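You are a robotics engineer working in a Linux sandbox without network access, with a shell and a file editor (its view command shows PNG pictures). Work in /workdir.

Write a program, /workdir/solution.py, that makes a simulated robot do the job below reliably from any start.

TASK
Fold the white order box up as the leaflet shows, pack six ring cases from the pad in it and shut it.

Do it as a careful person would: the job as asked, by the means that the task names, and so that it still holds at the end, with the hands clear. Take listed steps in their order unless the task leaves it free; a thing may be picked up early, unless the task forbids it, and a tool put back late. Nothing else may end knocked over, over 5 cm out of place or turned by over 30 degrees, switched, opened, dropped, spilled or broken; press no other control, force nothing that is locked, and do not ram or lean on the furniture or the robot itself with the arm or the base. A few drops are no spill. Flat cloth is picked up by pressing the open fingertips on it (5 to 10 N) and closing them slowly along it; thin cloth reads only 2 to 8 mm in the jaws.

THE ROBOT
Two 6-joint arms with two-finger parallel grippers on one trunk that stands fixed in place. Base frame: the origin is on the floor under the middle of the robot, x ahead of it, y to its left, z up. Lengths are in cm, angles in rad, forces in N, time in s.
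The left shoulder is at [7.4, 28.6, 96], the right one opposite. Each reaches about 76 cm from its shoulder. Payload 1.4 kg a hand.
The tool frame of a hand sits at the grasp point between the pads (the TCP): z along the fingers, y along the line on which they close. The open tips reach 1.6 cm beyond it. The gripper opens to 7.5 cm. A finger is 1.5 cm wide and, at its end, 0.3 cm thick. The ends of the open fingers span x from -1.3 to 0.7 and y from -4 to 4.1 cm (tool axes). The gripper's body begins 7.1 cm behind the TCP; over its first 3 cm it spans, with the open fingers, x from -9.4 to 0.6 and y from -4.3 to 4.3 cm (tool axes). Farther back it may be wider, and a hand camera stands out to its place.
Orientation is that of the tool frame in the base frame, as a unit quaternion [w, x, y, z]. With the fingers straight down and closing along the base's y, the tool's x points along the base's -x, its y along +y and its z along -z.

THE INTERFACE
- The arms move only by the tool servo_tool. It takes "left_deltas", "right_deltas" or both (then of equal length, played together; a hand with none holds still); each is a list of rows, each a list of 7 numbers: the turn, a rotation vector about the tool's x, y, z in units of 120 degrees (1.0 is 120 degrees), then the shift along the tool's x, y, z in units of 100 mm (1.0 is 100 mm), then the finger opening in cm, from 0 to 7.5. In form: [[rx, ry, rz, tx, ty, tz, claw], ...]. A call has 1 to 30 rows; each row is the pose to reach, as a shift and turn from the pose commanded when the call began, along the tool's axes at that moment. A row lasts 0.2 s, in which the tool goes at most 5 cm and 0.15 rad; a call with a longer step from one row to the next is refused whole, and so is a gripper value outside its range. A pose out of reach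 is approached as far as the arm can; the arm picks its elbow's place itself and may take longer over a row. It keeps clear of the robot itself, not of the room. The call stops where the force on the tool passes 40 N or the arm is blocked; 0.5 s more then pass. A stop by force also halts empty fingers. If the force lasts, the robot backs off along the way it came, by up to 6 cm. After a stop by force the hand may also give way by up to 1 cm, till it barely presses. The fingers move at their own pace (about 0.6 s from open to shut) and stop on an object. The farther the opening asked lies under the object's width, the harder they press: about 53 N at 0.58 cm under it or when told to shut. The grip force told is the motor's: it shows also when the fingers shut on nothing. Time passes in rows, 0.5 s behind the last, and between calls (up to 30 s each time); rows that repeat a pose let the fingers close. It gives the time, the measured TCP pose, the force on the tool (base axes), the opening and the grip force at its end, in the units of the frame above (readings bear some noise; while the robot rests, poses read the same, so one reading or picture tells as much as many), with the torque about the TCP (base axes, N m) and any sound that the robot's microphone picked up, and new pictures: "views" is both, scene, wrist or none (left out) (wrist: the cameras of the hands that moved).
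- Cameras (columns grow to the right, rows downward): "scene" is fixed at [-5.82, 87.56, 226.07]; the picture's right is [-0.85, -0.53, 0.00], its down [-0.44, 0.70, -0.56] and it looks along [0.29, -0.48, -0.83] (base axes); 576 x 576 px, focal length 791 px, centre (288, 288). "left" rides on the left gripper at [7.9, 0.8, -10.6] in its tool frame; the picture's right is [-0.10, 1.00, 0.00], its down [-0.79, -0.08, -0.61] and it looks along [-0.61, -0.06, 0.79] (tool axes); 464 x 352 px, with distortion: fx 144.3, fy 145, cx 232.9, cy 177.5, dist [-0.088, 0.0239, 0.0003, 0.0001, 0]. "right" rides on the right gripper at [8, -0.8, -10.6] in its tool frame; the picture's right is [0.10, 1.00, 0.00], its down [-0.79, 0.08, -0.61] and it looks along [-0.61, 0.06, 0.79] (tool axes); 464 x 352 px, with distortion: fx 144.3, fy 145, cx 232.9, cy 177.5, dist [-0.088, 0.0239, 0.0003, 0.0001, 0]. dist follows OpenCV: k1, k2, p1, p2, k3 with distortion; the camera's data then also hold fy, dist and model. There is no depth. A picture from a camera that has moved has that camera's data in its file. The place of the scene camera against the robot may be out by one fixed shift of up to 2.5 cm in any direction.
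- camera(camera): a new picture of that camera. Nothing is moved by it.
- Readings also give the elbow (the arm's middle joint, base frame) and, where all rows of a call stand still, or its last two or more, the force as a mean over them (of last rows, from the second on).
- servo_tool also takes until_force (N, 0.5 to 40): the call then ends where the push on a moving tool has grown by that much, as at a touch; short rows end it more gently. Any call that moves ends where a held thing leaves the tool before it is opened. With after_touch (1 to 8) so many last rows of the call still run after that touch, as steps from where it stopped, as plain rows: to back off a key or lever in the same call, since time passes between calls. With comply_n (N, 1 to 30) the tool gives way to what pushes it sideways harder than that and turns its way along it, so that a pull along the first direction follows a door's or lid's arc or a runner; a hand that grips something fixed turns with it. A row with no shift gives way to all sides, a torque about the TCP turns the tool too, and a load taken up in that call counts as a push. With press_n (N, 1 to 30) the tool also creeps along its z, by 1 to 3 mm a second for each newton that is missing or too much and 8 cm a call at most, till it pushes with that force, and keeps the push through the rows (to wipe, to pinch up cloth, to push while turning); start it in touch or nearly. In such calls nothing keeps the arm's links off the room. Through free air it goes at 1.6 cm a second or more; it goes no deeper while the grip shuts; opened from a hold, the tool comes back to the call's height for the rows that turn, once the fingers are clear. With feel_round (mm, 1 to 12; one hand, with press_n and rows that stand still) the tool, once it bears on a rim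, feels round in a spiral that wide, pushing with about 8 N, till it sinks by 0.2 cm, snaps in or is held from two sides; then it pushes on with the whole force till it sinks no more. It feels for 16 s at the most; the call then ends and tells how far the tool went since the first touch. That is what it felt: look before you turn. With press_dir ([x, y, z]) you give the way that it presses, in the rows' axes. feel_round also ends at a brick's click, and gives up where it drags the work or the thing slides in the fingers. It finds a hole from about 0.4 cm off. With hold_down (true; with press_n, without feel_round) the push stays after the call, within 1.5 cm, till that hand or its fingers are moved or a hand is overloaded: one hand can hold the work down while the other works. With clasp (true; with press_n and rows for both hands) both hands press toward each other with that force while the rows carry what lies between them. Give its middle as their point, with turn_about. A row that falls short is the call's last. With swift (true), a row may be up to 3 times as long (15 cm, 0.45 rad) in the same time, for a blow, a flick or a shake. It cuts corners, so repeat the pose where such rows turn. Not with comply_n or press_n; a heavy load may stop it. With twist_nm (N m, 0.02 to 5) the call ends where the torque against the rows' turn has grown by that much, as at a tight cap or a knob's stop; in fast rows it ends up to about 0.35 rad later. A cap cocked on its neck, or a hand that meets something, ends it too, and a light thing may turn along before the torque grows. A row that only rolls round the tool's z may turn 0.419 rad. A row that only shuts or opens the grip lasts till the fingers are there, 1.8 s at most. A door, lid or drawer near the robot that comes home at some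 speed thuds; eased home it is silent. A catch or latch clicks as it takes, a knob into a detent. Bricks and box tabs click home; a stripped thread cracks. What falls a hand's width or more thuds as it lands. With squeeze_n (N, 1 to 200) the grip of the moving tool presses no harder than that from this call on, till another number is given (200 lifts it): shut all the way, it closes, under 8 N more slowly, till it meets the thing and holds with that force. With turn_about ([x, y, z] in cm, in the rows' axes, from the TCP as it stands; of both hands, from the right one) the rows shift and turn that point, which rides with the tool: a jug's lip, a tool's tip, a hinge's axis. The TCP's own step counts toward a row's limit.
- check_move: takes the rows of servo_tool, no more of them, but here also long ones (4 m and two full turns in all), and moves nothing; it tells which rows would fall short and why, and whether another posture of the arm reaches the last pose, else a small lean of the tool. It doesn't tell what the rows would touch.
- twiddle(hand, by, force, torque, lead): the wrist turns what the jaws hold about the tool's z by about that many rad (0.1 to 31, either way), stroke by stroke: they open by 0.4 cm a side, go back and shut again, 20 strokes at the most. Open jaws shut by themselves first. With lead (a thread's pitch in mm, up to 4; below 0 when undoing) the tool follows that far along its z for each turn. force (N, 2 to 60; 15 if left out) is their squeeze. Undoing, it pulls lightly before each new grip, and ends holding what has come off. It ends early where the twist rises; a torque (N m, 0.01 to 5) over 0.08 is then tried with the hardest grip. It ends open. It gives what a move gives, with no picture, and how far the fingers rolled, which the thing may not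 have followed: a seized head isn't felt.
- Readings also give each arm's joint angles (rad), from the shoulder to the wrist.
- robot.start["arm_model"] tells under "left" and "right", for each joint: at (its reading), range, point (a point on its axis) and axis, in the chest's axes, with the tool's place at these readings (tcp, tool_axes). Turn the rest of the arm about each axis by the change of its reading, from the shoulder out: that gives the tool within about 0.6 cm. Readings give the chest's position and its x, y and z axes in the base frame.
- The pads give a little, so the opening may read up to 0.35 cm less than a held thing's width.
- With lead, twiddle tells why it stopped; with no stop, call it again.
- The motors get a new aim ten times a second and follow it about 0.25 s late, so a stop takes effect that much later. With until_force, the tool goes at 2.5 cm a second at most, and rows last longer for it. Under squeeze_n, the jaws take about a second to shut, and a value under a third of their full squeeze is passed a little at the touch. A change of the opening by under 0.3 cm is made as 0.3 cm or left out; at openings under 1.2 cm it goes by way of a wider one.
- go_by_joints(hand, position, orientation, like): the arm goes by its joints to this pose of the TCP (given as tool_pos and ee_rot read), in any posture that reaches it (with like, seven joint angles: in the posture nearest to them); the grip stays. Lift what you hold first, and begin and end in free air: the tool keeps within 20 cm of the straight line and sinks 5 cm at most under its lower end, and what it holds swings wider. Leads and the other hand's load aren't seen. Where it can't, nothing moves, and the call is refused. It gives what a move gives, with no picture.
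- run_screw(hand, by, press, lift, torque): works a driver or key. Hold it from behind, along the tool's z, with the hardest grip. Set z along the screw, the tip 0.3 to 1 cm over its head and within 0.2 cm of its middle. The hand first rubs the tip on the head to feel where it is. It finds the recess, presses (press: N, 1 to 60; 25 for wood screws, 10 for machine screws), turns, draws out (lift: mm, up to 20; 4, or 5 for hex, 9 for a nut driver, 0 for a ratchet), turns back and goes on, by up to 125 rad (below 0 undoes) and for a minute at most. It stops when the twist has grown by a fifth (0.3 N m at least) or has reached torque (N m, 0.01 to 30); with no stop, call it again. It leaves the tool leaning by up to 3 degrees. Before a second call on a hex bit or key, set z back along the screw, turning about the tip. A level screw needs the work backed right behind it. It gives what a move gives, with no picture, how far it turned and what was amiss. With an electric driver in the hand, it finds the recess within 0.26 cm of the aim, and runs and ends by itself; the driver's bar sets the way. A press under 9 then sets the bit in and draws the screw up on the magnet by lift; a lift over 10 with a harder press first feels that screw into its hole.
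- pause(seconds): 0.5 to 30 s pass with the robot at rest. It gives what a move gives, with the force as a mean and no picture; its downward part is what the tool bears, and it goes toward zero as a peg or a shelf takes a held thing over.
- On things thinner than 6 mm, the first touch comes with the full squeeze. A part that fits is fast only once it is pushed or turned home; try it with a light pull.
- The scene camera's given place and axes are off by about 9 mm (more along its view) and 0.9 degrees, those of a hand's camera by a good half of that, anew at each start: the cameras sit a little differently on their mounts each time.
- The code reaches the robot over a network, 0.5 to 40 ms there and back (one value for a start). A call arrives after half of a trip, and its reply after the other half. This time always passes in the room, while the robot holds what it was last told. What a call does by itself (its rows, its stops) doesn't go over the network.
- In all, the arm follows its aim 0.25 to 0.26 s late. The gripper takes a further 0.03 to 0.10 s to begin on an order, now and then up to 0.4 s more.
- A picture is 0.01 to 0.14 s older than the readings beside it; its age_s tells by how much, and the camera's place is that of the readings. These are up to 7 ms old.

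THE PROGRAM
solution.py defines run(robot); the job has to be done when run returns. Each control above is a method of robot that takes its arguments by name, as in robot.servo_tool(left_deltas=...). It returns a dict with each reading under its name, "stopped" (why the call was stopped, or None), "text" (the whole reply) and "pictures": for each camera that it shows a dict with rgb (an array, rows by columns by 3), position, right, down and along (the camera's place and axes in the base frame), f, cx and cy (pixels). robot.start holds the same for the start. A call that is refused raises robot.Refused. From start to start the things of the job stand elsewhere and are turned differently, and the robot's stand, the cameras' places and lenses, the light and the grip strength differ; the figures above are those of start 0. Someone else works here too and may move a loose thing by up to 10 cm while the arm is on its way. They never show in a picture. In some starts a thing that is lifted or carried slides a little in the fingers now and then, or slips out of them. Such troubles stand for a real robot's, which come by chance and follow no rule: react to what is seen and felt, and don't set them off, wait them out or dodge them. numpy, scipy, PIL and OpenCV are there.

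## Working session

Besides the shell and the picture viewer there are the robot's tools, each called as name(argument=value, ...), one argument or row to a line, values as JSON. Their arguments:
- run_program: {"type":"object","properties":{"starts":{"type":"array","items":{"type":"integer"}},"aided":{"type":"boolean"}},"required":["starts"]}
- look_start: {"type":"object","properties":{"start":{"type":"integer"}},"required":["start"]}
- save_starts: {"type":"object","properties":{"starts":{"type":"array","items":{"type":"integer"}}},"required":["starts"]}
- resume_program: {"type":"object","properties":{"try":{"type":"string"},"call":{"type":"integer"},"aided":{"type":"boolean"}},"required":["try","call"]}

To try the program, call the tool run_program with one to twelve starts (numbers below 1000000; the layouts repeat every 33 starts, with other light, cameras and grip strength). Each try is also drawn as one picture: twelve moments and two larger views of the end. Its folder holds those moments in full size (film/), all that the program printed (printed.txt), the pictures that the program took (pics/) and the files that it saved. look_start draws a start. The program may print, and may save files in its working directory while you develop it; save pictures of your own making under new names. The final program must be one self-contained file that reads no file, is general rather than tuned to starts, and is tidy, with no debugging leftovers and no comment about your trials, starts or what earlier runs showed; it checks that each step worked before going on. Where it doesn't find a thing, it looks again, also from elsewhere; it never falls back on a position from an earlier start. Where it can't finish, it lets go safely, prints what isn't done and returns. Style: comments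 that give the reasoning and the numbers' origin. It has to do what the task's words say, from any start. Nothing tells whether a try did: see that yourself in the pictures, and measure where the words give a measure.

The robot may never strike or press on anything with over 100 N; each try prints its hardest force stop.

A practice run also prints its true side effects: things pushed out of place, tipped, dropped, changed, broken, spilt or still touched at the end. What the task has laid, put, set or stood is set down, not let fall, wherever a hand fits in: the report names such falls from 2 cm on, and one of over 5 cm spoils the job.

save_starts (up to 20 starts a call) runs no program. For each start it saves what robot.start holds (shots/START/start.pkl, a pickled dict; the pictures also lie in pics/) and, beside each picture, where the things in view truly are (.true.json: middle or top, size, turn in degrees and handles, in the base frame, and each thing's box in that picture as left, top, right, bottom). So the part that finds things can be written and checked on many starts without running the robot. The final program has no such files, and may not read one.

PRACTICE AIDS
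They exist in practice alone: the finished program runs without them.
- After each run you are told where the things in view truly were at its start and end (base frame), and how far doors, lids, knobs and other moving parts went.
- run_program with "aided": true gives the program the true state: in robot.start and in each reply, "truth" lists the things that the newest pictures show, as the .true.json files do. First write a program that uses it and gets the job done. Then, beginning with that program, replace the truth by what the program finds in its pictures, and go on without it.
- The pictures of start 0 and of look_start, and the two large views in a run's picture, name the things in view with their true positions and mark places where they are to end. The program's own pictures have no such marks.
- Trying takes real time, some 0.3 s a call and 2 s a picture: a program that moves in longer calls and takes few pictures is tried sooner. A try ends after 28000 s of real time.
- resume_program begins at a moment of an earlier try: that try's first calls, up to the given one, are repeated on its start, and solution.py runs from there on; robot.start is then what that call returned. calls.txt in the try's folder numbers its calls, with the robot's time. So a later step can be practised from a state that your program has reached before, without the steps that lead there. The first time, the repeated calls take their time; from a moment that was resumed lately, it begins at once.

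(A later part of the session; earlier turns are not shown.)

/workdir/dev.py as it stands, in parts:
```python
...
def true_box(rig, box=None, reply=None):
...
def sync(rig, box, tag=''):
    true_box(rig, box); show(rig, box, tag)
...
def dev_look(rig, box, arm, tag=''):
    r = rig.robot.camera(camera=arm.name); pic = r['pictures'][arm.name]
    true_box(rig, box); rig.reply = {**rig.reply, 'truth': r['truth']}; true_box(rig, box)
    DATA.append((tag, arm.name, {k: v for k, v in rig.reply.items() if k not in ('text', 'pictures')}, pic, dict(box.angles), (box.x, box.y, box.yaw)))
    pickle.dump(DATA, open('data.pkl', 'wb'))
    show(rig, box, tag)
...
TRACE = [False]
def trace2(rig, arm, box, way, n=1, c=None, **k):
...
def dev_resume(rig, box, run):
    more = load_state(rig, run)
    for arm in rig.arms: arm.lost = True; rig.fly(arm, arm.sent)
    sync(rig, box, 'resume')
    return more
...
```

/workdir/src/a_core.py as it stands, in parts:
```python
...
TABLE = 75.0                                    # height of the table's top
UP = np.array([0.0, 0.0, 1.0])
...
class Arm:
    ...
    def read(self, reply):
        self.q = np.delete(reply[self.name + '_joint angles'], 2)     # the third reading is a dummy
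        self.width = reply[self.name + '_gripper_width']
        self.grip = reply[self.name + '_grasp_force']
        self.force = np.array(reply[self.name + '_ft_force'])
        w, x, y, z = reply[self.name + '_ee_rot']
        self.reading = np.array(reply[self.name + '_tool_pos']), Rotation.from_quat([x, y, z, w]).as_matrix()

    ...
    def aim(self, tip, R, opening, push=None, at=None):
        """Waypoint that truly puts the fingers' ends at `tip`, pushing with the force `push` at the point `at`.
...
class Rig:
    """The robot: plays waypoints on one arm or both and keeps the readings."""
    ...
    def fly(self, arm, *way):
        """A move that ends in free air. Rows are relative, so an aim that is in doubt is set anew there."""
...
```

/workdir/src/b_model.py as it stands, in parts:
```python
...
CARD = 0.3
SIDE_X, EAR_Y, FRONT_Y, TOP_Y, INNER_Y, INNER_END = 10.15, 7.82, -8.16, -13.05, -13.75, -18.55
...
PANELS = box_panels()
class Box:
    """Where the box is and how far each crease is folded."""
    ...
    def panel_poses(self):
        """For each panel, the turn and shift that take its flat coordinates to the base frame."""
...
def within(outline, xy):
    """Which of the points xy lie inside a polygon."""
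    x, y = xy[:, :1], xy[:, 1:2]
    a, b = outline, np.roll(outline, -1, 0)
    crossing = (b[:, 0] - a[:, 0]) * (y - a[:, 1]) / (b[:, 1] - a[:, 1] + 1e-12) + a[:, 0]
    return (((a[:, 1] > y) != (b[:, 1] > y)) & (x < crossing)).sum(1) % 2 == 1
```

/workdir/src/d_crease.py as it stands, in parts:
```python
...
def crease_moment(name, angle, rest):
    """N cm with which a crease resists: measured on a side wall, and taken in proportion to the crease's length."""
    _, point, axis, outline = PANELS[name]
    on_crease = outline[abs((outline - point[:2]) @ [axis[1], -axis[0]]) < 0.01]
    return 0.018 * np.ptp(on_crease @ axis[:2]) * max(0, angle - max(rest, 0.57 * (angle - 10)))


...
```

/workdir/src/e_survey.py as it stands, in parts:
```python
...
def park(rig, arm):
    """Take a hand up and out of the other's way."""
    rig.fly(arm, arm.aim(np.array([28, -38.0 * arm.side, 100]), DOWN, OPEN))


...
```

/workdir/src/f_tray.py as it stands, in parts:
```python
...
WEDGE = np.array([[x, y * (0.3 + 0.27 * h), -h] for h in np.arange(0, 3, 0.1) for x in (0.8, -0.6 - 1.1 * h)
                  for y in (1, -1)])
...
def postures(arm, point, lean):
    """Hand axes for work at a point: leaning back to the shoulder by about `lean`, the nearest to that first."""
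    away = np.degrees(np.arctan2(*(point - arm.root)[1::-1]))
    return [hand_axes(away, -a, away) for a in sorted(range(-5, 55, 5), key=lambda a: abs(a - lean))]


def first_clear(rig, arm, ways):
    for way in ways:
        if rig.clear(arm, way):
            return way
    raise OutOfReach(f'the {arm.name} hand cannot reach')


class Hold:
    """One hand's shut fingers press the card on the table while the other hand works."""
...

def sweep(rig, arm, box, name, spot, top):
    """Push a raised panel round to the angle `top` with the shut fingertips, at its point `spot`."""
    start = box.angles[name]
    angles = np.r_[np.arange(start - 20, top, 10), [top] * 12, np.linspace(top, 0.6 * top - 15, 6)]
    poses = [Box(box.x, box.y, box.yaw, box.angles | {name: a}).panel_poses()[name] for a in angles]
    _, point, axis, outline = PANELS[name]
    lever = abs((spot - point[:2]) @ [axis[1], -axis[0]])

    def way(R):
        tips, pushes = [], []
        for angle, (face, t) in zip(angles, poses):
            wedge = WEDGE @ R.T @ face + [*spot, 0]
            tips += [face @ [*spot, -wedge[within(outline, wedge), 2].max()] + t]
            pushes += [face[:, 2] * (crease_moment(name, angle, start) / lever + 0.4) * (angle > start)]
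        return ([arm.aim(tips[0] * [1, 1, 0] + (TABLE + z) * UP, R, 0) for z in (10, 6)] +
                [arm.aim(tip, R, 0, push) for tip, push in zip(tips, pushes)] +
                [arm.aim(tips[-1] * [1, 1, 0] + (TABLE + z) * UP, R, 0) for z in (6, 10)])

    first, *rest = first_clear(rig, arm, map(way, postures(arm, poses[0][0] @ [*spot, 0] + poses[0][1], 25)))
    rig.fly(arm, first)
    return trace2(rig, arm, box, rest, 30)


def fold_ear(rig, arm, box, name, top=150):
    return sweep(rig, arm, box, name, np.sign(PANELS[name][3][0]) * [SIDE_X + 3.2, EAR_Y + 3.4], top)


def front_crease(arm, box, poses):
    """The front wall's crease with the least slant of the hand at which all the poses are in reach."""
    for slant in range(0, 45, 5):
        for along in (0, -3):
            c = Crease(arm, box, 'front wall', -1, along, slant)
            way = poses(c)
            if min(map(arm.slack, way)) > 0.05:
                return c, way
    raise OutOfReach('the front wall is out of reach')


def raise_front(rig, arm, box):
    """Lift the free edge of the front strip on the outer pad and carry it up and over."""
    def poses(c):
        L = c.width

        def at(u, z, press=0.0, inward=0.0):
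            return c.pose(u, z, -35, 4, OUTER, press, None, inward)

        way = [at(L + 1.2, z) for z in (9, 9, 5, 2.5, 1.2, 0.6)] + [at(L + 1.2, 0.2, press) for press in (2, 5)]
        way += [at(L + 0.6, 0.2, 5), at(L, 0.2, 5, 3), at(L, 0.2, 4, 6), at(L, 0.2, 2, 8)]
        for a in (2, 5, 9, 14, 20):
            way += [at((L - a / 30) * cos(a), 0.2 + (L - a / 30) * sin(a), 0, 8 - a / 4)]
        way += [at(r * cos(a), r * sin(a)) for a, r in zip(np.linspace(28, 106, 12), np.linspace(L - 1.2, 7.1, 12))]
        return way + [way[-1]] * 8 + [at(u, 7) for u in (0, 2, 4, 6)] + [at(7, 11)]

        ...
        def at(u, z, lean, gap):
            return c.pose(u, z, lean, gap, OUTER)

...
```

```bash
cd /workdir && cat src/c_vis.py src/e_survey.py mock.py lib.py sheet.py mk.sh; ls runs | tail -20
```

```text
# -------------------------------------------------------------------------------------------- seeing

class View:
    """A picture with its camera; a hand camera's pose follows the arm's calibration."""

    def __init__(self, picture, arm=None):
        self.data, self.arm = picture, arm
        self.rgb = np.asarray(picture['rgb'])
        u, _, v = np.linalg.svd(np.column_stack([picture['right'], picture['down'], picture['along']]))
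        self.R, self.p = u @ v, np.array(picture['position'], float)
        if arm:
            p, R = arm.reading
            self.q = arm.q
            self.on_tool = R.T @ self.R, R.T @ (self.p - p)
            self.R, self.p = self.placed(arm.offsets, arm.shift, arm.mount)

    def placed(self, offsets, shift, mount):
        p, R, _ = self.arm.forward(self.q + offsets)
        return R @ turn(mount[:3]) @ self.on_tool[0], p + shift + R @ (self.on_tool[1] + mount[3:])

    def pixels(self, local):
        """Pixel coordinates of points given in the camera's axes."""
        depth = np.maximum(local[..., 2], 1e-3)
        x, y = local[..., 0] / depth, local[..., 1] / depth
        if 'dist' in self.data:
            k1, k2, p1, p2, _ = self.data['dist']
            r2 = np.minimum(x * x + y * y, 9)
            s = 1 + k1 * r2 + k2 * r2 * r2
            x, y = x * s + 2 * p1 * x * y + p2 * (r2 + 2 * x * x), y * s + p1 * (r2 + 2 * y * y) + 2 * p2 * x * y
        d = self.data                           # the given centre counts from a pixel's corner
        return np.stack([d['f'] * x + d['cx'], d.get('fy', d['f']) * y + d['cy']], -1) - 0.5

    def project(self, points):
        return self.pixels((points - self.p) @ self.R)


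def sample(image, uv):
    uv = uv.astype(np.float32)
    return cv2.remap(image, uv[..., 0], uv[..., 1], cv2.INTER_LINEAR, borderMode=cv2.BORDER_REPLICATE)


def flat_outline(step=0.5):
    """Points on the flat blank's rim, with their outward normals."""
    points, normals = [], []
    for *_, outline in PANELS.values():
        for a, b in zip(outline, np.roll(outline, -1, 0)):
            n = int(np.linalg.norm(b - a) / step)
            if n:
                normal = unit([b[1] - a[1], a[0] - b[0]])
                p = a + (b - a) * ((np.arange(n) + 0.5) / n)[:, None]
                free = ~np.any([within(other, p + gap * normal)
                                for *_, other in PANELS.values() for gap in (0.1, 0.6, 1.2)], 0)
                points += [[*xy, CARD] for xy in p[free]]
                normals += [[*normal, 0]] * free.sum()
    return np.array(points), np.array(normals)


RIM, RIM_NORMALS = flat_outline()


def fit_flat(view, box, spans=(22, 16, 12, 8, 6, 4, 3, 2, 2)):
    """The camera's pose in box axes, from the flat blank's rim; None if the rim doesn't fit."""
    Rc, pc = box.axes.T @ view.R, box.local(view.p)
    grey = cv2.GaussianBlur(view.rgb.astype(np.float32)[:, :, [0, 2]].mean(2), (0, 0), 0.7)
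    white = np.percentile(grey, 90)
    for span in spans:
        def seen(points, x=np.zeros(6)):
            return view.pixels((points - pc - x[3:]) @ Rc @ turn(x[:3]))

        uv = seen(RIM)
        along = seen(RIM + 0.05 * np.cross(RIM_NORMALS, UP)) - uv
        normal = np.c_[along[:, 1], -along[:, 0]] / (np.linalg.norm(along, axis=1)[:, None] + 1e-9)
        normal *= np.sign(((seen(RIM + 0.05 * RIM_NORMALS) - uv) * normal).sum(1))[:, None]
        s = np.arange(-span - 1.5, span + 1.6, 0.25)
        profile = sample(grey, uv[:, None] + normal[:, None] * s[None, :, None])
        drop = profile[:, :-4] - profile[:, 4:]
        k, i = np.argmax(drop[:, 4:-4], 1) + 4, np.arange(len(uv))
        a, b, c = drop[i, k - 1], drop[i, k], drop[i, k + 1]
        found = uv + normal * (s[2:-2][k] + 0.25 * np.clip(0.5 * (a - c) / (a - 2 * b + c - 1e-6), -1, 1))[:, None]
        good = ((((RIM - pc) @ Rc)[:, 2] > 2) & (uv > 3).all(1) & (uv < np.array(grey.shape[::-1]) - 4).all(1)
                & (b > 0.04 * white) & (profile.min(1) > 0.3 * white))
        if good.sum() < 40:
            return None

        def misfit(x):
            return ((seen(RIM[good], x) - found[good]) * normal[good]).sum(1)

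        x = np.zeros(6)
        for round_ in range(5):
            r = misfit(x)
            J = np.column_stack([(misfit(x + e * 1e-4) - r) / 1e-4 for e in np.eye(6)])
            weight = 1 / (1 + (r / max(0.4, span / 4 / (1 + round_))) ** 2)
            x -= np.linalg.solve(J.T @ (J * weight[:, None]) + np.diag([100] * 3 + [0.1] * 3), J.T @ (weight * r))
        error = np.median(abs(misfit(x)))
        Rc, pc = Rc @ turn(x[:3]), pc + x[3:]
    return (Rc, pc) if error < 0.25 and good.sum() > 90 else None


def calibrate(rig, box, sightings, touches=(), anchor=None):
    """Fit both arms' errors and the blank's place.

    sightings: (view, camera pose in box axes); touches: (arm, joint angles with the fingers' ends on the blank).
    """
    home = np.array([0, 0.3, 1.6, 1.24, np.pi / 2, 0])        # fingers down in front of the shoulder
    spread = np.r_[np.radians([0.5, 0.4, 1, 4, 2, 3]), [np.inf] * 3, np.radians([0.4] * 3), [0.5] * 3]

    def misfit(x):
        guess, r = Box(*x[30:]), []
        for view, (Rc, pc) in sightings:
            own = x[:15] if view.arm is rig.left else x[15:30]
            R, p = view.placed(own[:6], own[6:9], own[9:])
            r += [turn_of(R @ (guess.axes @ Rc).T) / np.radians(0.25), (p - guess.at(*pc)) / 0.1]
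        for arm, q in touches:
            own = x[:15] if arm is rig.left else x[15:30]
            p, R, _ = arm.forward(q + own[:6])
            r += [[((p + own[6:9] + R @ TIP)[2] - TABLE - CARD) / 0.03]]
        for arm, own in zip(rig.arms, (x[:15], x[15:30])):
            # The readings are within some millimetres at the fingers, however far the hand is turned.
            r += [own / spread, (arm.forward(home + own[:6])[0] + own[6:9] - arm.forward(home)[0]) / 0.4]
        if anchor is not None:
            r += [(x[30:] - anchor) / [.03, .03, .3]]
        return np.concatenate(r)

    x = np.concatenate([np.r_[arm.offsets, arm.shift, arm.mount] for arm in rig.arms] + [[box.x, box.y, box.yaw]])
    fit = least_squares(misfit, x, loss='soft_l1', f_scale=1.5, x_scale='jac', max_nfev=15)
    x = fit.x
    for arm, own in zip(rig.arms, (x[:15], x[15:30])):
        arm.offsets, arm.shift, arm.mount = own[:6], own[6:9], own[9:]
    box.x, box.y, box.yaw = x[30:]
    return fit.fun[:6 * len(sightings)].reshape(-1, 6)


def view_pose(arm, target, distance, heading, pitch=0.0, slant=0.0):
    """Waypoint from which the hand's camera looks at `target`; heading 0 looks away from the shoulder."""
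    away = np.degrees(np.arctan2(*(target - arm.root)[1::-1]))
    R = yawed(away) @ turn(np.radians([slant, -pitch, 0])) @ yawed(heading) @ DOWN
    return arm.aim(target - R @ (distance * CAMERA_AXIS + CAMERA - TIP), R, OPEN)


def park(rig, arm):
    """Take a hand up and out of the other's way."""
    rig.fly(arm, arm.aim(np.array([28, -38.0 * arm.side, 100]), DOWN, OPEN))


def survey_poses(arm, box, count):
    """Waypoints that show the blank from as different wrist postures as the arm allows."""
    options = []
    for Y, distance, heading, pitch, slant in product((-10, 0, 10), (26, 31, 36), (-80, -40, 0, 40, 80),
                                                      (-15, 0, 20), (-20, 0, 20)):
        w = view_pose(arm, box.at(-3, Y), distance, heading, pitch, slant)
        if arm.slack(w) > 0.1:
            tip = arm.tip(w)[0]
            X, Y, z = box.local(tip)            # low over the blank, or on the robot's side of it
            if 8 < z < 20 and tip[0] > 28 and X < 8 and Y < 20:
                options.append(w)
    options = np.array(options)
    chosen = [np.argmin(abs(options[:, 4:6] - [np.pi / 2, 0]).sum(1))]
    while len(chosen) < count:
        apart = np.linalg.norm((options[:, None, :6] - options[chosen, :6]) * [1, 1, 1, 1.5, 1.5, 0.6], axis=2)
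        chosen.append(np.argmax(apart.min(1)))
    return sorted(options[chosen], key=lambda w: w[5])


def survey(rig, box, anchor=None):
    sightings, touches = [], []
    for arm, count in ((rig.right, 6), (rig.left, 7)):
        park(rig, rig.left if arm is rig.right else rig.right)
        for w in survey_poses(arm, box, count):
            rig.move(arm, w)
            view = View(rig.picture(arm.name), arm)
            found = fit_flat(view, box)
            log('survey', arm.name, w, box.local(arm.tip()[0]).round(0), found is not None)
            if found:
                sightings.append((view, found))
                if sum(v.arm is arm for v, _ in sightings) == 1:
                    calibrate(rig, box, sightings, touches, anchor)
        calibrate(rig, box, sightings, touches, anchor)
        spots = [box.at(X, Y, CARD) for X, Y in ((-5, 0), (-7, -12), (-7, -16.5), (-12.5, -11))]
        poses = [(spot, yawed(np.degrees(np.arctan2(*(spot - arm.root)[1::-1]))) @ turn([0, -np.radians(lean), 0]) @ DOWN)
                 for lean in (0, 15, 30) for spot in spots]
        for spot, R in poses:
            if arm.slack(arm.aim(spot + 6 * UP, R, 0)) > 0.03:
                rig.move(arm, *[arm.aim(spot + z * UP, R, 0) for z in (6, 3, 1.5, 0.8, 0.3)],
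                         *[arm.aim(spot, R, 0, -f * UP) for f in (0, 4, 8, 10, 10)])
                log('touch', arm.name, box.local(arm.tip()[0]), box.local(spot), R[2, 2], arm.force)
                if R[2, 2] < -0.99:
                    touches.append((arm, arm.q))
                rig.move(arm, arm.aim(spot + 2 * UP, R, 0), arm.aim(spot + 8 * UP, R, OPEN))
                break
    r = calibrate(rig, box, sightings, touches, anchor)
    log('residuals', abs(r).max(0), len(sightings))
    for arm in rig.arms:
        log(arm.name, np.degrees(arm.offsets), arm.shift, np.degrees(arm.mount[:3]), arm.mount[3:])
"""kinematic mock: python3 mock.py START -> catches python errors"""
import sys, os, copy, numpy as np, importlib.util
sys.path.insert(0,'/workdir')
import tools
from scipy.spatial.transform import Rotation as Rot
os.makedirs('/workdir/tmp/mock',exist_ok=True); os.chdir('/workdir/tmp/mock')
spec=importlib.util.spec_from_file_location('sol','/workdir/solution.py'); S=importlib.util.module_from_spec(spec); spec.loader.exec_module(S)
class Refused(Exception): pass
class Robot:
    Refused=Refused
    def __init__(s,i):
        s.start=tools.start(i); s.start['truth']=tools.truth(i); s.r=dict(s.start); s.arm={h:S.Arm(h,s.start) for h in('left','right')}
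        
        if 'POSE' in os.environ:
            x,y,yaw,side=map(float,os.environ['POSE'].split(','))
            for t in s.start['truth']:
                if t['name']=='white order box': t['centre'][:2]=x,y; t['yaw']=yaw
                if t['name'].endswith(' side'): t['now']=side
        s.r['stopped']=None; s.r['text']=''; s.calls=0
    def servo_tool(s,**k):
        s.calls+=1; n=0
        for h in('left','right'):
            if h+'_deltas' in k:
                a=s.arm[h]; p0,R0,_=a.forward(a.q); rows=np.array(k[h+'_deltas']); assert 1<=len(rows)<=30 and np.isfinite(rows).all(); n=len(rows)
                pl,Rl=p0,R0
                for r in rows:
                    p=p0+R0@r[3:6]*10; R=R0@S.turn(r[:3]*np.radians(120))
                    assert np.linalg.norm(p-pl)<=5 and np.linalg.norm(S.turn_of(Rl.T@R))<=.15,'step'
                    pl,Rl=p,R
                a.q=a.inverse(p,R); s.r[h+'_joint angles']=list(np.insert(a.q,2,0)); s.r[h+'_tool_pos']=list(p); q=Rot.from_matrix(R).as_quat(); s.r[h+'_ee_rot']=[q[3],*q[:3]]; s.r[h+'_gripper_width']=r[6]
        s.r['t']=round(s.r['t']+n*.2+.5,1)
        return dict(s.r)
    def camera(s,camera): return {k:s.r[k] for k in('pictures','truth','text','stopped')}
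    def go_by_joints(s,hand,position,orientation,like):
        a=s.arm[hand]; a.q=np.delete(like,2); s.r[hand+'_joint angles']=list(like); return dict(s.r)
    def check_move(s,**k): return dict(s.r)
    def pause(s,seconds): return dict(s.r)
for i in map(int,sys.argv[1:]):
    R=Robot(i); S.run(R); print(i,'calls',R.calls,'t',R.r['t'])
import sys, importlib.util, glob, os, numpy as np
sys.path.insert(0,'/workdir')
import tools
src=''.join(open(f).read() for f in sorted(glob.glob('/workdir/src/[a-y]_*.py')))
exec(src)
def log(*a): print(*a)
class FakeRobot:
    def __init__(s,i=0): s.start=tools.start(i)
import sys,cv2,numpy as np,glob,os
def sheet(files,cols=3,w=640,out='/workdir/tmp/a.png',crop=None):
    ims=[]
    for f in files:
        im=cv2.imread(f) if isinstance(f,str) else f
        if crop: im=im[crop[1]:crop[3],crop[0]:crop[2]]
        im=cv2.resize(im,(w,int(im.shape[0]*w/im.shape[1])),interpolation=cv2.INTER_CUBIC if w>im.shape[1] else cv2.INTER_AREA)
        if isinstance(f,str): cv2.putText(im,os.path.basename(f)[:-4],(3,14),0,.5,(0,255,255),1)
        ims.append(im)
    rows=[]
    for i in range(0,len(ims),cols):
        r=ims[i:i+cols]; h=max(x.shape[0] for x in r)
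        r=[np.pad(x,((0,h-x.shape[0]),(0,0),(0,0))) for x in r]+[np.zeros((h,w,3),np.uint8)]*(cols-len(r))
        rows.append(np.hstack(r))
    cv2.imwrite(out,np.vstack(rows))
if __name__=='__main__':
    run=sorted(glob.glob(f'/workdir/runs/{sys.argv[1]}*'))[-1]
    cols,w=int(sys.argv[2]),int(sys.argv[3]); a=sys.argv[4:]; crop=None
    if a[0].startswith('c='): crop=[int(v) for v in a[0][2:].split(',')]; a=a[1:]
    fs=[]
    for p in a: fs+=sorted(glob.glob(f'{run}/pics/{p}*.png'))
    sheet(fs,cols,w,crop=crop)
#!/bin/bash
# dev build: library + dev hooks + experiment
cat src/[a-y]_*.py dev.py $1 > solution.py; python3 -m py_compile solution.py
041_start29
041_start3
041_start6
042_start0
042_start23
042_start29
042_start6
043_start0
043_start23
043_start6
044_start0
045_start0
046_start0
047_start0
048_start0
049_start0
050_start0
051_start0
052_start11
052_start6
```

View /workdir/start0/pics/000_scene.png

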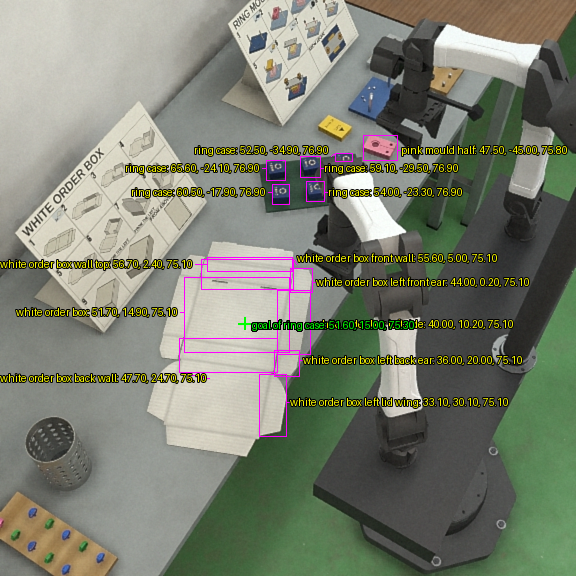

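```bash
cd /workdir && sed 's/?.*//' runs/052_start11/log.txt; cat runs/052_start11/calls.txt | cut -c1-110 | tail -45
```

```text
state from /workdir/runs/041_start11/state.pkl
move by left side to 40.0 14.0 t 3.8 box 46.7 11.7 11.0  
  lift g 14.8 -0.06 -2.14
moved t 12.4 box 47.0 11.7 11.0 ls=14 
move by left side to 40.0 14.0 t 13.2 box 47.0 11.7 11.0 ls=14 
  lift g 16.4 -0.13 -2.71
moved t 21.3 box 47.4 11.8 11.0 ls=22 
move by left side to 40.0 14.0 t 22.1 box 47.4 11.8 11.0 ls=22 
moved t 33.0 box 41.4 14.0 1.0 ls=39 
move by left side to 40.0 14.0 t 38.4 box 41.4 14.0 1.0 ls=39 
moved t 47.3 box 39.6 14.4 0.0 ls=48 
left side 1 -5 lean 54 t 48.1 box 39.6 14.4 0.0 ls=48 
left side 1 -5 lean 54 t 64.0 box 39.9 14.4 1.0 ls=69 
right side 1 0 lean 58 t 69.3 box 39.9 14.4 1.0 ls=69 
  lift g 14.9 -0.25 -2.46
right side 1 0 lean 58 t 79.1 box 39.7 14.3 0.0 ls=69 rs=19 
right side 1 0 lean 58 t 88.0 box 40.4 14.4 0.0 ls=69 rs=44 
right side 1 5 lean 58 t 104.7 box 39.9 14.2 0.0 ls=69 rs=76 
right side 1 0 lean 58 t 121.2 box 39.5 14.1 0.0 ls=69 rs=79 
left back ear t 140.2 box 39.5 14.1 0.0 ls=57 lbe=81 rs=79 
right back ear t 150.8 box 39.5 14.1 0.0 ls=57 lbe=81 rs=79 rbe=6 
right front ear t 161.2 box 38.6 14.5 3.0 ls=57 lbe=81 rs=80 rfe=5 rbe=6 
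left front ear t 184.5 box 38.6 14.5 3.0 ls=69 lfe=24 lbe=81 rs=80 rfe=5 rbe=6 
end t 189.2 box 38.6 14.5 3.0 ls=69 lfe=24 lbe=81 rs=79 rfe=5 rbe=6 
49 117.6 s servo_tool
50 120.2 s servo_tool
51 121.2 s servo_tool
52 121.3 s camera
53 124.2 s servo_tool
54 124.3 s check_move
55 126.8 s servo_tool
56 129.5 s servo_tool
57 129.6 s check_move
58 129.6 s check_move
59 129.6 s check_move
60 129.7 s check_move
61 129.7 s check_move
62 129.8 s check_move
63 129.8 s check_move
64 131.3 s servo_tool
65 137.9 s servo_tool
66 140.2 s servo_tool
67 140.3 s camera
68 140.3 s check_move
69 141.8 s servo_tool
70 148.4 s servo_tool
71 150.8 s servo_tool
72 150.8 s camera
73 150.8 s check_move
74 152.3 s servo_tool
75 158.9 s servo_tool
76 161.2 s servo_tool
77 161.2 s camera
78 164.0 s servo_tool
79 165.7 s servo_tool
80 168.2 s servo_tool
81 168.3 s check_move
82 169.8 s servo_tool
83 172.5 s servo_tool
84 172.6 s check_move
85 172.6 s check_move
86 172.6 s check_move
87 172.7 s check_move
88 175.6 s servo_tool
89 182.2 s servo_tool
90 184.5 s servo_tool
91 184.5 s camera
92 187.4 s servo_tool
93 189.2 s servo_tool
```

```bash
cd /workdir && sed -i 's/return trace2(rig, arm, box, rest, 30)/return trace2(rig, arm, box, rest, 3)/' src/f_tray.py && cat > exp21.py <<'E'

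def run(robot):
    rig = Rig(robot); box = true_box(rig); L, R = rig.left, rig.right
    more = dev_resume(rig, box, '052_start11'); edge = more['edge']
    box.angles.update({'left side': 69, 'right side': 79})
    TRACE[0] = True
    spot = box.at(max(-4, edge + 3 - box.x), -16, CARD)
    park(rig, L)
    with Hold(rig, R, spot, postures(R, spot, 30), 18):
        for name in ('right back ear', 'right front ear'):
            fold_ear(rig, L, box, name); dev_look(rig, box, L, name)
        park(rig, L)
    park(rig, R)
    sync(rig, box, 'end')
E
./mk.sh exp21.py
```

```text
(no output)
```

resume_program(
  try="runs/052_start11",
  call=52,
  aided=true,
)

```text
start 11: the program ran to its end; ended at 173 s after 43 calls; force stops 0; side effects: none; picture: runs/053_start11/film.png
truly, at the start (base frame, cm): white order box middle [46.7, 11.7, 75.1], turned 11.0 degrees; ring case middle [47.0, -24.7, 76.9], turned -17.0 degrees; white order box inside top [46.6, 11.8, 75.3], turned 11.0 degrees; ring case middle [44.4, -32.8, 76.9], turned -22.0 degrees; ring case middle [49.6, -16.6, 76.9], turned -14.0 degrees; ring case middle [42.0, -14.2, 76.9], turned -21.0 degrees; ring case middle [36.8, -30.4, 76.9], turned -15.0 degrees; ring case middle [39.4, -22.3, 76.9], turned -13.0 degrees; white order box left front ear middle [36.4, -1.3, 75.1], turned to -0.0 degrees (shut 90.0, open 0.0); white order box left side middle [34.3, 9.2, 75.1], turned to 0.0 degrees (shut 90.0, open 0.0); white order box left back ear middle [32.2, 19.6, 75.1], turned to 0.0 degrees (shut 90.0, open 0.0); white order box front wall middle [48.7, 1.3, 75.1], turned to -0.0 degrees (shut 90.0, open 0.0); white order box wall top middle [49.3, -1.5, 75.1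], turned to 0.0 degrees (shut 90.0, open 0.0); white order box inner wall middle [49.8, -4.2, 75.1], turned to 0.0 degrees (shut 90.0, open 0.0); pad middle [43.2, -23.5, 75.3], turned -18.0 degrees; white order box back wall middle [44.6, 22.1, 75.1], turned to -0.0 degrees (shut 90.0, open 0.0)
truly, at the end (base frame, cm): white order box middle [39.5, 14.1, 75.2], turned 0.0 degrees; ring case middle [47.0, -24.7, 76.9], turned -17.0 degrees; white order box inside top [39.5, 14.3, 75.3], turned 0.0 degrees; ring case middle [44.4, -32.8, 76.9], turned -22.0 degrees; ring case middle [49.6, -16.6, 76.9], turned -14.0 degrees; ring case middle [42.0, -14.2, 76.9], turned -21.0 degrees; ring case middle [36.8, -30.4, 76.9], turned -15.0 degrees; ring case middle [39.4, -22.3, 76.9], turned -13.0 degrees; white order box left lid wing middle [27.8, 35.1, 75.2], turned to 0.4 degrees (shut 90.0, open 0.0); white order box left back ear middle [28.4, 24.6, 77.4], turned to 0.8 degrees (shut 90.0, open 0.0); white order box lid middle [39.4, 34.8, 75.1], turned to 0.0 degrees (shut 90.0, open 0.0); white order box lid flap middle [39.4, 44.5, 75.2], turned to 0.1 degrees (shut 90.0, open 0.0); pink mould half middle [42.5, -45.0, 75.8], turned -84.0 degrees; white order box back wall middle [39.5, 24.7, 75.2], turned to 0.1 degrees (shut 90.0, open 0.0); pad middle [43.2, -23.5, 75.3], turned -18.0 degrees; white order box left side middle [28.4, 14.1, 77.4], turned to 67.3 degrees (shut 90.0, open 0.0)
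truly, parts that move: white order box left front ear turns from 90 (shut) to 0 (open) degrees: -0 at the start, -0 to -0 on the way, -0 at the end; white order box left side turns from 90 (shut) to 0 (open) degrees: 0 at the start, 0 to 105.5 on the way, 67.3 at the end; white order box left back ear turns from 90 (shut) to 0 (open) degrees: 0 at the start, 0 to 0.9 on the way, 0.8 at the end; white order box front wall turns from 90 (shut) to 0 (open) degrees: -0 at the start, -0.9 to 2.1 on the way, -0.5 at the end; white order box wall top turns from 90 (shut) to 0 (open) degrees: 0 at the start, -0.4 to 0.4 on the way, -0.1 at the end; white order box inner wall turns from 90 (shut) to 0 (open) degrees: 0 at the start, 0 to 0.7 on the way, 0.4 at the end; white order box back wall turns from 90 (shut) to 0 (open) degrees: -0 at the start, -5.6 to 0.3 on the way, 0.1 at the end; white order box left lid wing turns from 90 (shut) to 0 (open) degrees: 0 at the start, 0 to 0.4 on the way, 0.4 at the end
```

```bash
cd /workdir && sed 's/?.*//' runs/053_start11/log.txt
```

```text
state from /workdir/runs/052_start11/state.pkl
   resync left [0. 0. 0. 0. 0. 0.] [0. 0. 0. 0. 0. 0.] 122.8
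   resync right [0. 0. 0. 0. 0. 0.] [-0.  0. -0.  0.  0.  0.] 124.2
resume t 124.2 box 39.5 14.1 0.0 rs=79 
     [13.6 10.8  2.8] w 0.0 g 42.3 F [ 4.  1. -1.]  mv [0. 0.] 0.0 
     [12.1 11.4  3.1] w 0.0 g 42.8 F [ 3. -1.  1.] rs=89 rbe=9 mv [0. 0.] 0.0 
     [10.1 11.3  3.6] w 0.0 g 41.9 F [ 4.  1. -1.] bw=-2 rs=100 rbe=19 mv [0. 0.] 0.0 
     [ 9.4 10.6  4.4] w 0.0 g 42.0 F [ 4.  4. -1.] fw=2 bw=-6 rs=103 rbe=29 mv [0. 0.] 0.0 
     [8.4 7.7 4.3] w 0.0 g 41.3 F [ 4.  2. -1.] rs=91 rbe=93 mv [0. 0.] 0.0 
     [8.8 6.  4.4] w 0.0 g 42.1 F [-4.  3.  0.] rs=75 rbe=128 mv [0. 0.] 0.0 
     [9.2 5.3 4.3] w 0.0 g 42.2 F [-2.  1.  0.] rs=67 rbe=138 mv [0. 0.] 0.0 
     [9.2 5.3 4.3] w 0.0 g 42.5 F [-2.  1.  1.] rs=67 rbe=138 mv [0. 0.] 0.0 
     [9.2 5.3 4.3] w 0.0 g 42.4 F [-1.  1. -0.] rs=67 rbe=138 mv [0. 0.] 0.0 
     [9.3 5.3 4.3] w 0.0 g 42.4 F [-2.  2.  0.] rs=67 rbe=138 mv [0. 0.] 0.0 
     [8.5 5.4 4.2] w 0.0 g 42.4 F [ 2. -1. -0.] rs=67 rbe=132 mv [0. 0.] 0.0 
     [7.6 7.6 3.8] w 0.0 g 42.6 F [ 1. -1. -1.] rs=68 rbe=100 mv [0. 0.] 0.0 
     [7.7 9.9 9.8] w 0.0 g 42.1 F [ 3. -1. -1.] rs=68 rbe=79 mv [0. 0.] 0.0 
right back ear t 149.3 box 39.5 14.1 0.0 ls=69 rs=68 rbe=79 
     [ 15.  -10.5   2.1] w 0.0 g 41.5 F [0. 0. 1.] ls=67 mv [0. 0.] 0.0 
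     [ 13.2 -11.7   2.4] w 0.0 g 42.4 F [3. 0. 0.] ls=67 rs=82 rfe=5 mv [0. 0.] 0.0 
     [ 11.2 -11.6   3.2] w 0.0 g 42.7 F [ 3. -2.  0.] ls=67 rs=92 rfe=18 mv [0. 0.] 0.0 
     [  9.4 -10.4   4.2] w 0.0 g 42.3 F [ 6. -4. -1.] ls=67 rs=92 rfe=60 mv [0. 0.] 0.0 
     [ 8.8 -7.8  4.4] w 0.0 g 42.1 F [ 2. -3.  1.] ls=67 rs=91 rfe=117 mv [0. 0.] 0.0 
     [ 9.7 -5.9  4.3] w 0.0 g 41.9 F [ 3. -3.  0.] ls=67 rfe=141 mv [0. 0.] 0.0 
     [10.  -5.2  4.3] w 0.0 g 42.3 F [-3. -1.  1.] ls=67 rs=66 rfe=150 mv [0. 0.] 0.0 
     [10.  -5.2  4.3] w 0.0 g 42.3 F [-1. -0.  1.] ls=67 rs=66 rfe=150 mv [0. 0.] 0.0 
     [10.  -5.2  4.3] w 0.0 g 42.4 F [-2.  0.  1.] ls=67 rs=66 rfe=151 mv [0. 0.] 0.0 
     [10.  -5.2  4.3] w 0.0 g 42.0 F [-1.  0.  0.] ls=67 rs=66 rfe=151 mv [0. 0.] 0.0 
     [ 9.6 -5.1  4.1] w 0.0 g 42.8 F [ 1. -1. -0.] ls=67 rs=66 rfe=152 mv [0. 0.] 0.0 
     [ 8.  -8.5  4.4] w 0.0 g 42.5 F [-3.  2. -0.] ls=67 rs=66 rfe=103 mv [0. 0.] 0.0 
     [  9.  -10.6   9.5] w 0.0 g 42.1 F [-2.  1. -1.] ls=67 rs=66 rfe=88 mv [0. 0.] 0.0 
right front ear t 165.8 box 39.5 14.1 0.0 ls=67 rs=66 rfe=88 rbe=79 
end t 172.8 box 39.5 14.1 0.0 ls=67 rs=66 rfe=88 rbe=79 
```

View /workdir/runs/053_start11/film.png

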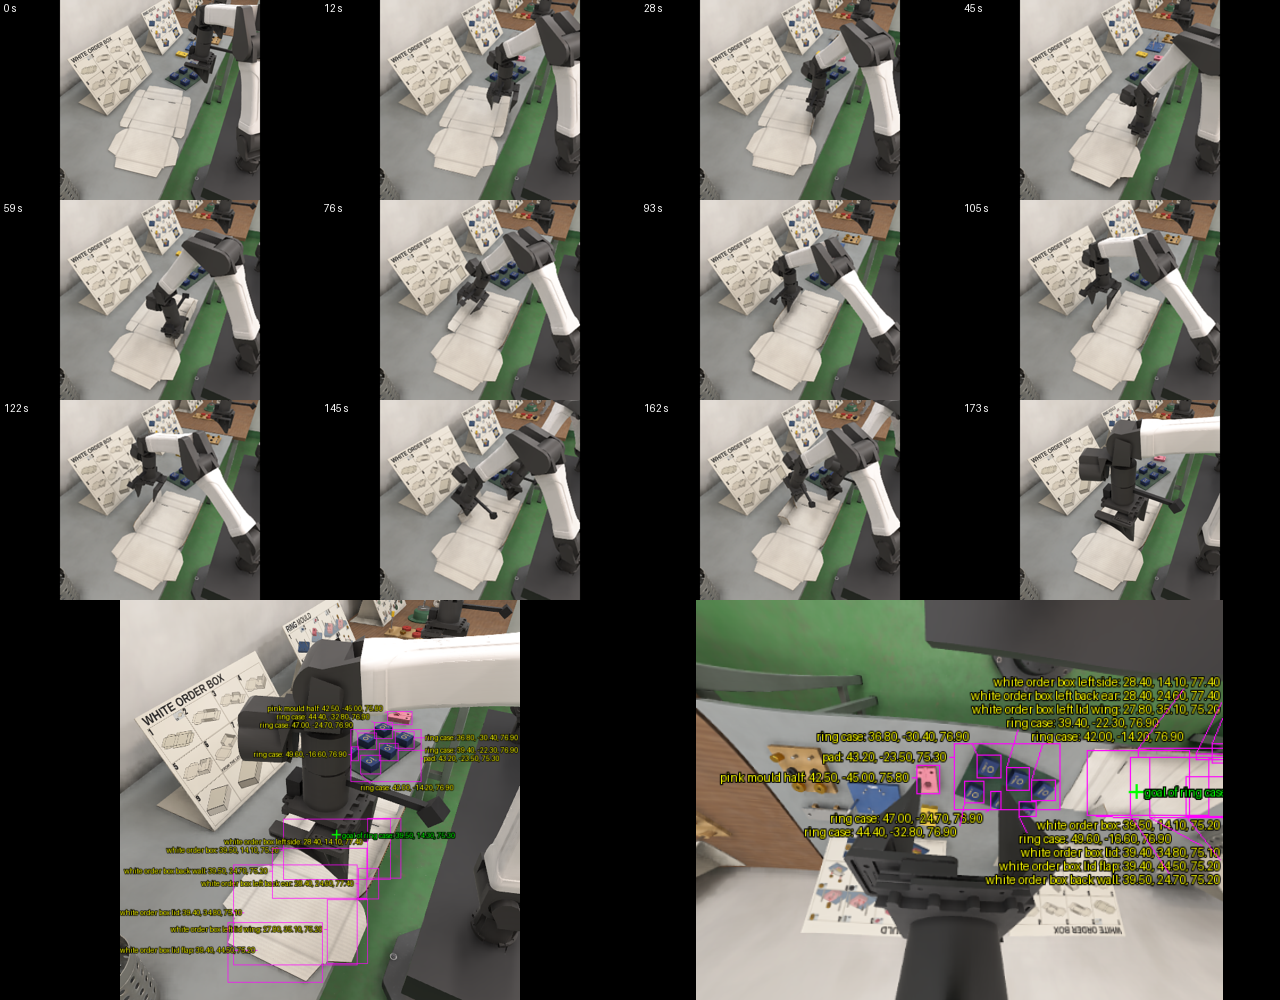

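```bash
cd /workdir
python3 - <<'E'
import re
s=open('src/f_tray.py').read()
a=s.index('def sweep('); b=s.index('def front_crease(')
s=s[:a]+'''def fold_ear(rig, arm, box, name, top=150):
    """Push an ear round with the shut fingertips, far past square since it springs back.

    The side wall gives way on its crease meanwhile: inward at first, outward at the end.
    """
    side, point, axis, outline = PANELS[name]
    start, standing = box.angles[name], box.angles[side]
    spot, lever = np.sign(outline[0]) * [SIDE_X + 2.3, EAR_Y + 3.4], 3.4
    angles = np.r_[np.arange(start - 20, top, 10), [top] * 10, np.linspace(top, 0.6 * top - 15, 6)]
    sides = np.interp(angles, [start, start + 20, 110, 150], [standing, 90, 88, 75])
    sides[-6:] = 75
    poses = [Box(box.x, box.y, box.yaw, {name: a, side: s}).panel_poses()[name] for a, s in zip(angles, sides)]

    def way(R):
        tips, pushes = [], []
        for angle, (face, t) in zip(angles, poses):
            wedge = WEDGE @ R.T @ face + [*spot, 0]
            tips += [face @ [*spot, -wedge[within(outline, wedge), 2].max()] + t]
            pushes += [face[:, 2] * (crease_moment(name, angle, start) / lever + 0.4) * (angle > start)]
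        return ([arm.aim(tips[0] * [1, 1, 0] + (TABLE + z) * UP, R, 0) for z in (10, 6)] +
                [arm.aim(tip, R, 0, push) for tip, push in zip(tips, pushes)] +
                [arm.aim(tips[-1] * [1, 1, 0] + (TABLE + z) * UP, R, 0) for z in (6, 10)])

    first, *rest = first_clear(rig, arm, map(way, postures(arm, poses[0][0] @ [*spot, 0] + poses[0][1], 25)))
    rig.fly(arm, first)
    return trace2(rig, arm, box, rest, 3)


'''+s[b:]
open('src/f_tray.py','w').write(s)
E
cat > exp21.py <<'E'

def run(robot):
    rig = Rig(robot); box = true_box(rig); L, R = rig.left, rig.right
    more = dev_resume(rig, box, '052_start11'); edge = more['edge']
    box.angles.update({'left side': 69, 'right side': 79})
    spot = box.at(max(-4, edge + 3 - box.x), -16, CARD)
    park(rig, L)
    with Hold(rig, R, spot, postures(R, spot, 30), 18):
        for name in ('left back ear', 'right back ear', 'right front ear'):
            fold_ear(rig, L, box, name); dev_look(rig, box, L, name)
        park(rig, L)
    park(rig, R)
    with Hold(rig, L, box.at(0, 14, CARD), postures(L, box.at(0, 14), 0), 18):
        fold_ear(rig, R, box, 'left front ear'); dev_look(rig, box, R, 'left front ear')
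        park(rig, R)
    park(rig, L)
    sync(rig, box, 'end')
E
./mk.sh exp21.py
```

```text
(no output)
```

resume_program(
  try="runs/052_start11",
  call=52,
  aided=true,
)

```text
start 11: the program ran to its end; ended at 192 s after 42 calls; force stops 0; side effects: none; picture: runs/054_start11/film.png
truly, at the start (base frame, cm): white order box middle [46.7, 11.7, 75.1], turned 11.0 degrees; ring case middle [47.0, -24.7, 76.9], turned -17.0 degrees; white order box inside top [46.6, 11.8, 75.3], turned 11.0 degrees; ring case middle [44.4, -32.8, 76.9], turned -22.0 degrees; ring case middle [49.6, -16.6, 76.9], turned -14.0 degrees; ring case middle [42.0, -14.2, 76.9], turned -21.0 degrees; ring case middle [36.8, -30.4, 76.9], turned -15.0 degrees; ring case middle [39.4, -22.3, 76.9], turned -13.0 degrees; white order box left front ear middle [36.4, -1.3, 75.1], turned to -0.0 degrees (shut 90.0, open 0.0); white order box left side middle [34.3, 9.2, 75.1], turned to 0.0 degrees (shut 90.0, open 0.0); white order box left back ear middle [32.2, 19.6, 75.1], turned to 0.0 degrees (shut 90.0, open 0.0); white order box front wall middle [48.7, 1.3, 75.1], turned to -0.0 degrees (shut 90.0, open 0.0); white order box wall top middle [49.3, -1.5, 75.1], turned to 0.0 degrees (shut 90.0, open 0.0); white order box inner wall middle [49.8, -4.2, 75.1], turned to 0.0 degrees (shut 90.0, open 0.0); pad middle [43.2, -23.5, 75.3], turned -18.0 degrees; white order box back wall middle [44.6, 22.1, 75.1], turned to -0.0 degrees (shut 90.0, open 0.0)
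truly, at the end (base frame, cm): white order box middle [38.2, 14.6, 75.2], turned 4.0 degrees; ring case middle [47.0, -24.7, 76.9], turned -17.0 degrees; white order box inside top [38.2, 14.7, 75.3], turned 4.0 degrees; ring case middle [44.4, -32.8, 76.9], turned -22.0 degrees; ring case middle [49.6, -16.6, 76.9], turned -14.0 degrees; ring case middle [42.0, -14.2, 76.9], turned -21.0 degrees; ring case middle [36.8, -30.4, 76.9], turned -15.0 degrees; ring case middle [39.4, -22.3, 76.9], turned -13.0 degrees; white order box left lid wing middle [25.2, 34.7, 75.2], turned to 0.4 degrees (shut 90.0, open 0.0); white order box left back ear middle [28.4, 23.2, 78.4], turned to 55.8 degrees (shut 90.0, open 0.0); white order box lid middle [36.7, 35.2, 75.1], turned to 0.1 degrees (shut 90.0, open 0.0); white order box lid flap middle [36.0, 44.9, 75.2], turned to 0.2 degrees (shut 90.0, open 0.0); pink mould half middle [42.5, -45.0, 75.8], turned -84.0 degrees; white order box back wall middle [37.5, 25.2, 75.2], turned to -0.1 degrees (shut 90.0, open 0.0); pad middle [43.2, -23.5, 75.3], turned -18.0 degrees; white order box right lid wing middle [48.3, 36.4, 75.2], turned to 1.2 degrees (shut 90.0, open 0.0)
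truly, parts that move: white order box left front ear turns from 90 (shut) to 0 (open) degrees: -0 at the start, -0 to 139.2 on the way, 76.6 at the end; white order box left side turns from 90 (shut) to 0 (open) degrees: 0 at the start, 0 to 90.7 on the way, 63.4 at the end; white order box left back ear turns from 90 (shut) to 0 (open) degrees: 0 at the start, 0 to 102.8 on the way, 55.8 at the end; white order box front wall turns from 90 (shut) to 0 (open) degrees: -0 at the start, -0.4 to 0.1 on the way, 0 at the end; white order box wall top turns from 90 (shut) to 0 (open) degrees: 0 at the start, -0.4 to 0 on the way, -0.2 at the end; white order box inner wall turns from 90 (shut) to 0 (open) degrees: 0 at the start, 0 to 0.6 on the way, 0.5 at the end; white order box back wall turns from 90 (shut) to 0 (open) degrees: -0 at the start, -0.1 to -0 on the way, -0.1 at the end; white order box right side turns from 90 (shut) to 0 (open) degrees: 79.4 at the start, 79.3 to 107.3 on the way, 79.3 at the end
```

```bash
cd /workdir && sed 's/?.*//' runs/054_start11/log.txt; tail -2 runs/054_start11/calls.txt
```

```text
state from /workdir/runs/052_start11/state.pkl
   resync left [0. 0. 0. 0. 0. 0.] [0. 0. 0. 0. 0. 0.] 122.8
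   resync right [0. 0. 0. 0. 0. 0.] [-0.  0. -0.  0.  0.  0.] 124.2
resume t 124.2 box 39.5 14.1 0.0 rs=79 
left back ear t 142.8 box 39.5 14.0 0.0 ls=69 lbe=56 rs=79 
right back ear t 152.8 box 39.0 14.3 2.0 ls=69 lbe=56 rs=80 rbe=3 
right front ear t 162.9 box 38.2 14.6 4.0 ls=69 lbe=56 rs=80 
left front ear t 185.8 box 38.2 14.6 4.0 ls=69 lfe=77 lbe=56 rs=80 
end t 191.9 box 38.2 14.6 4.0 ls=63 lfe=77 lbe=56 rs=80 
93 190.4 s servo_tool
94 191.9 s servo_tool
```

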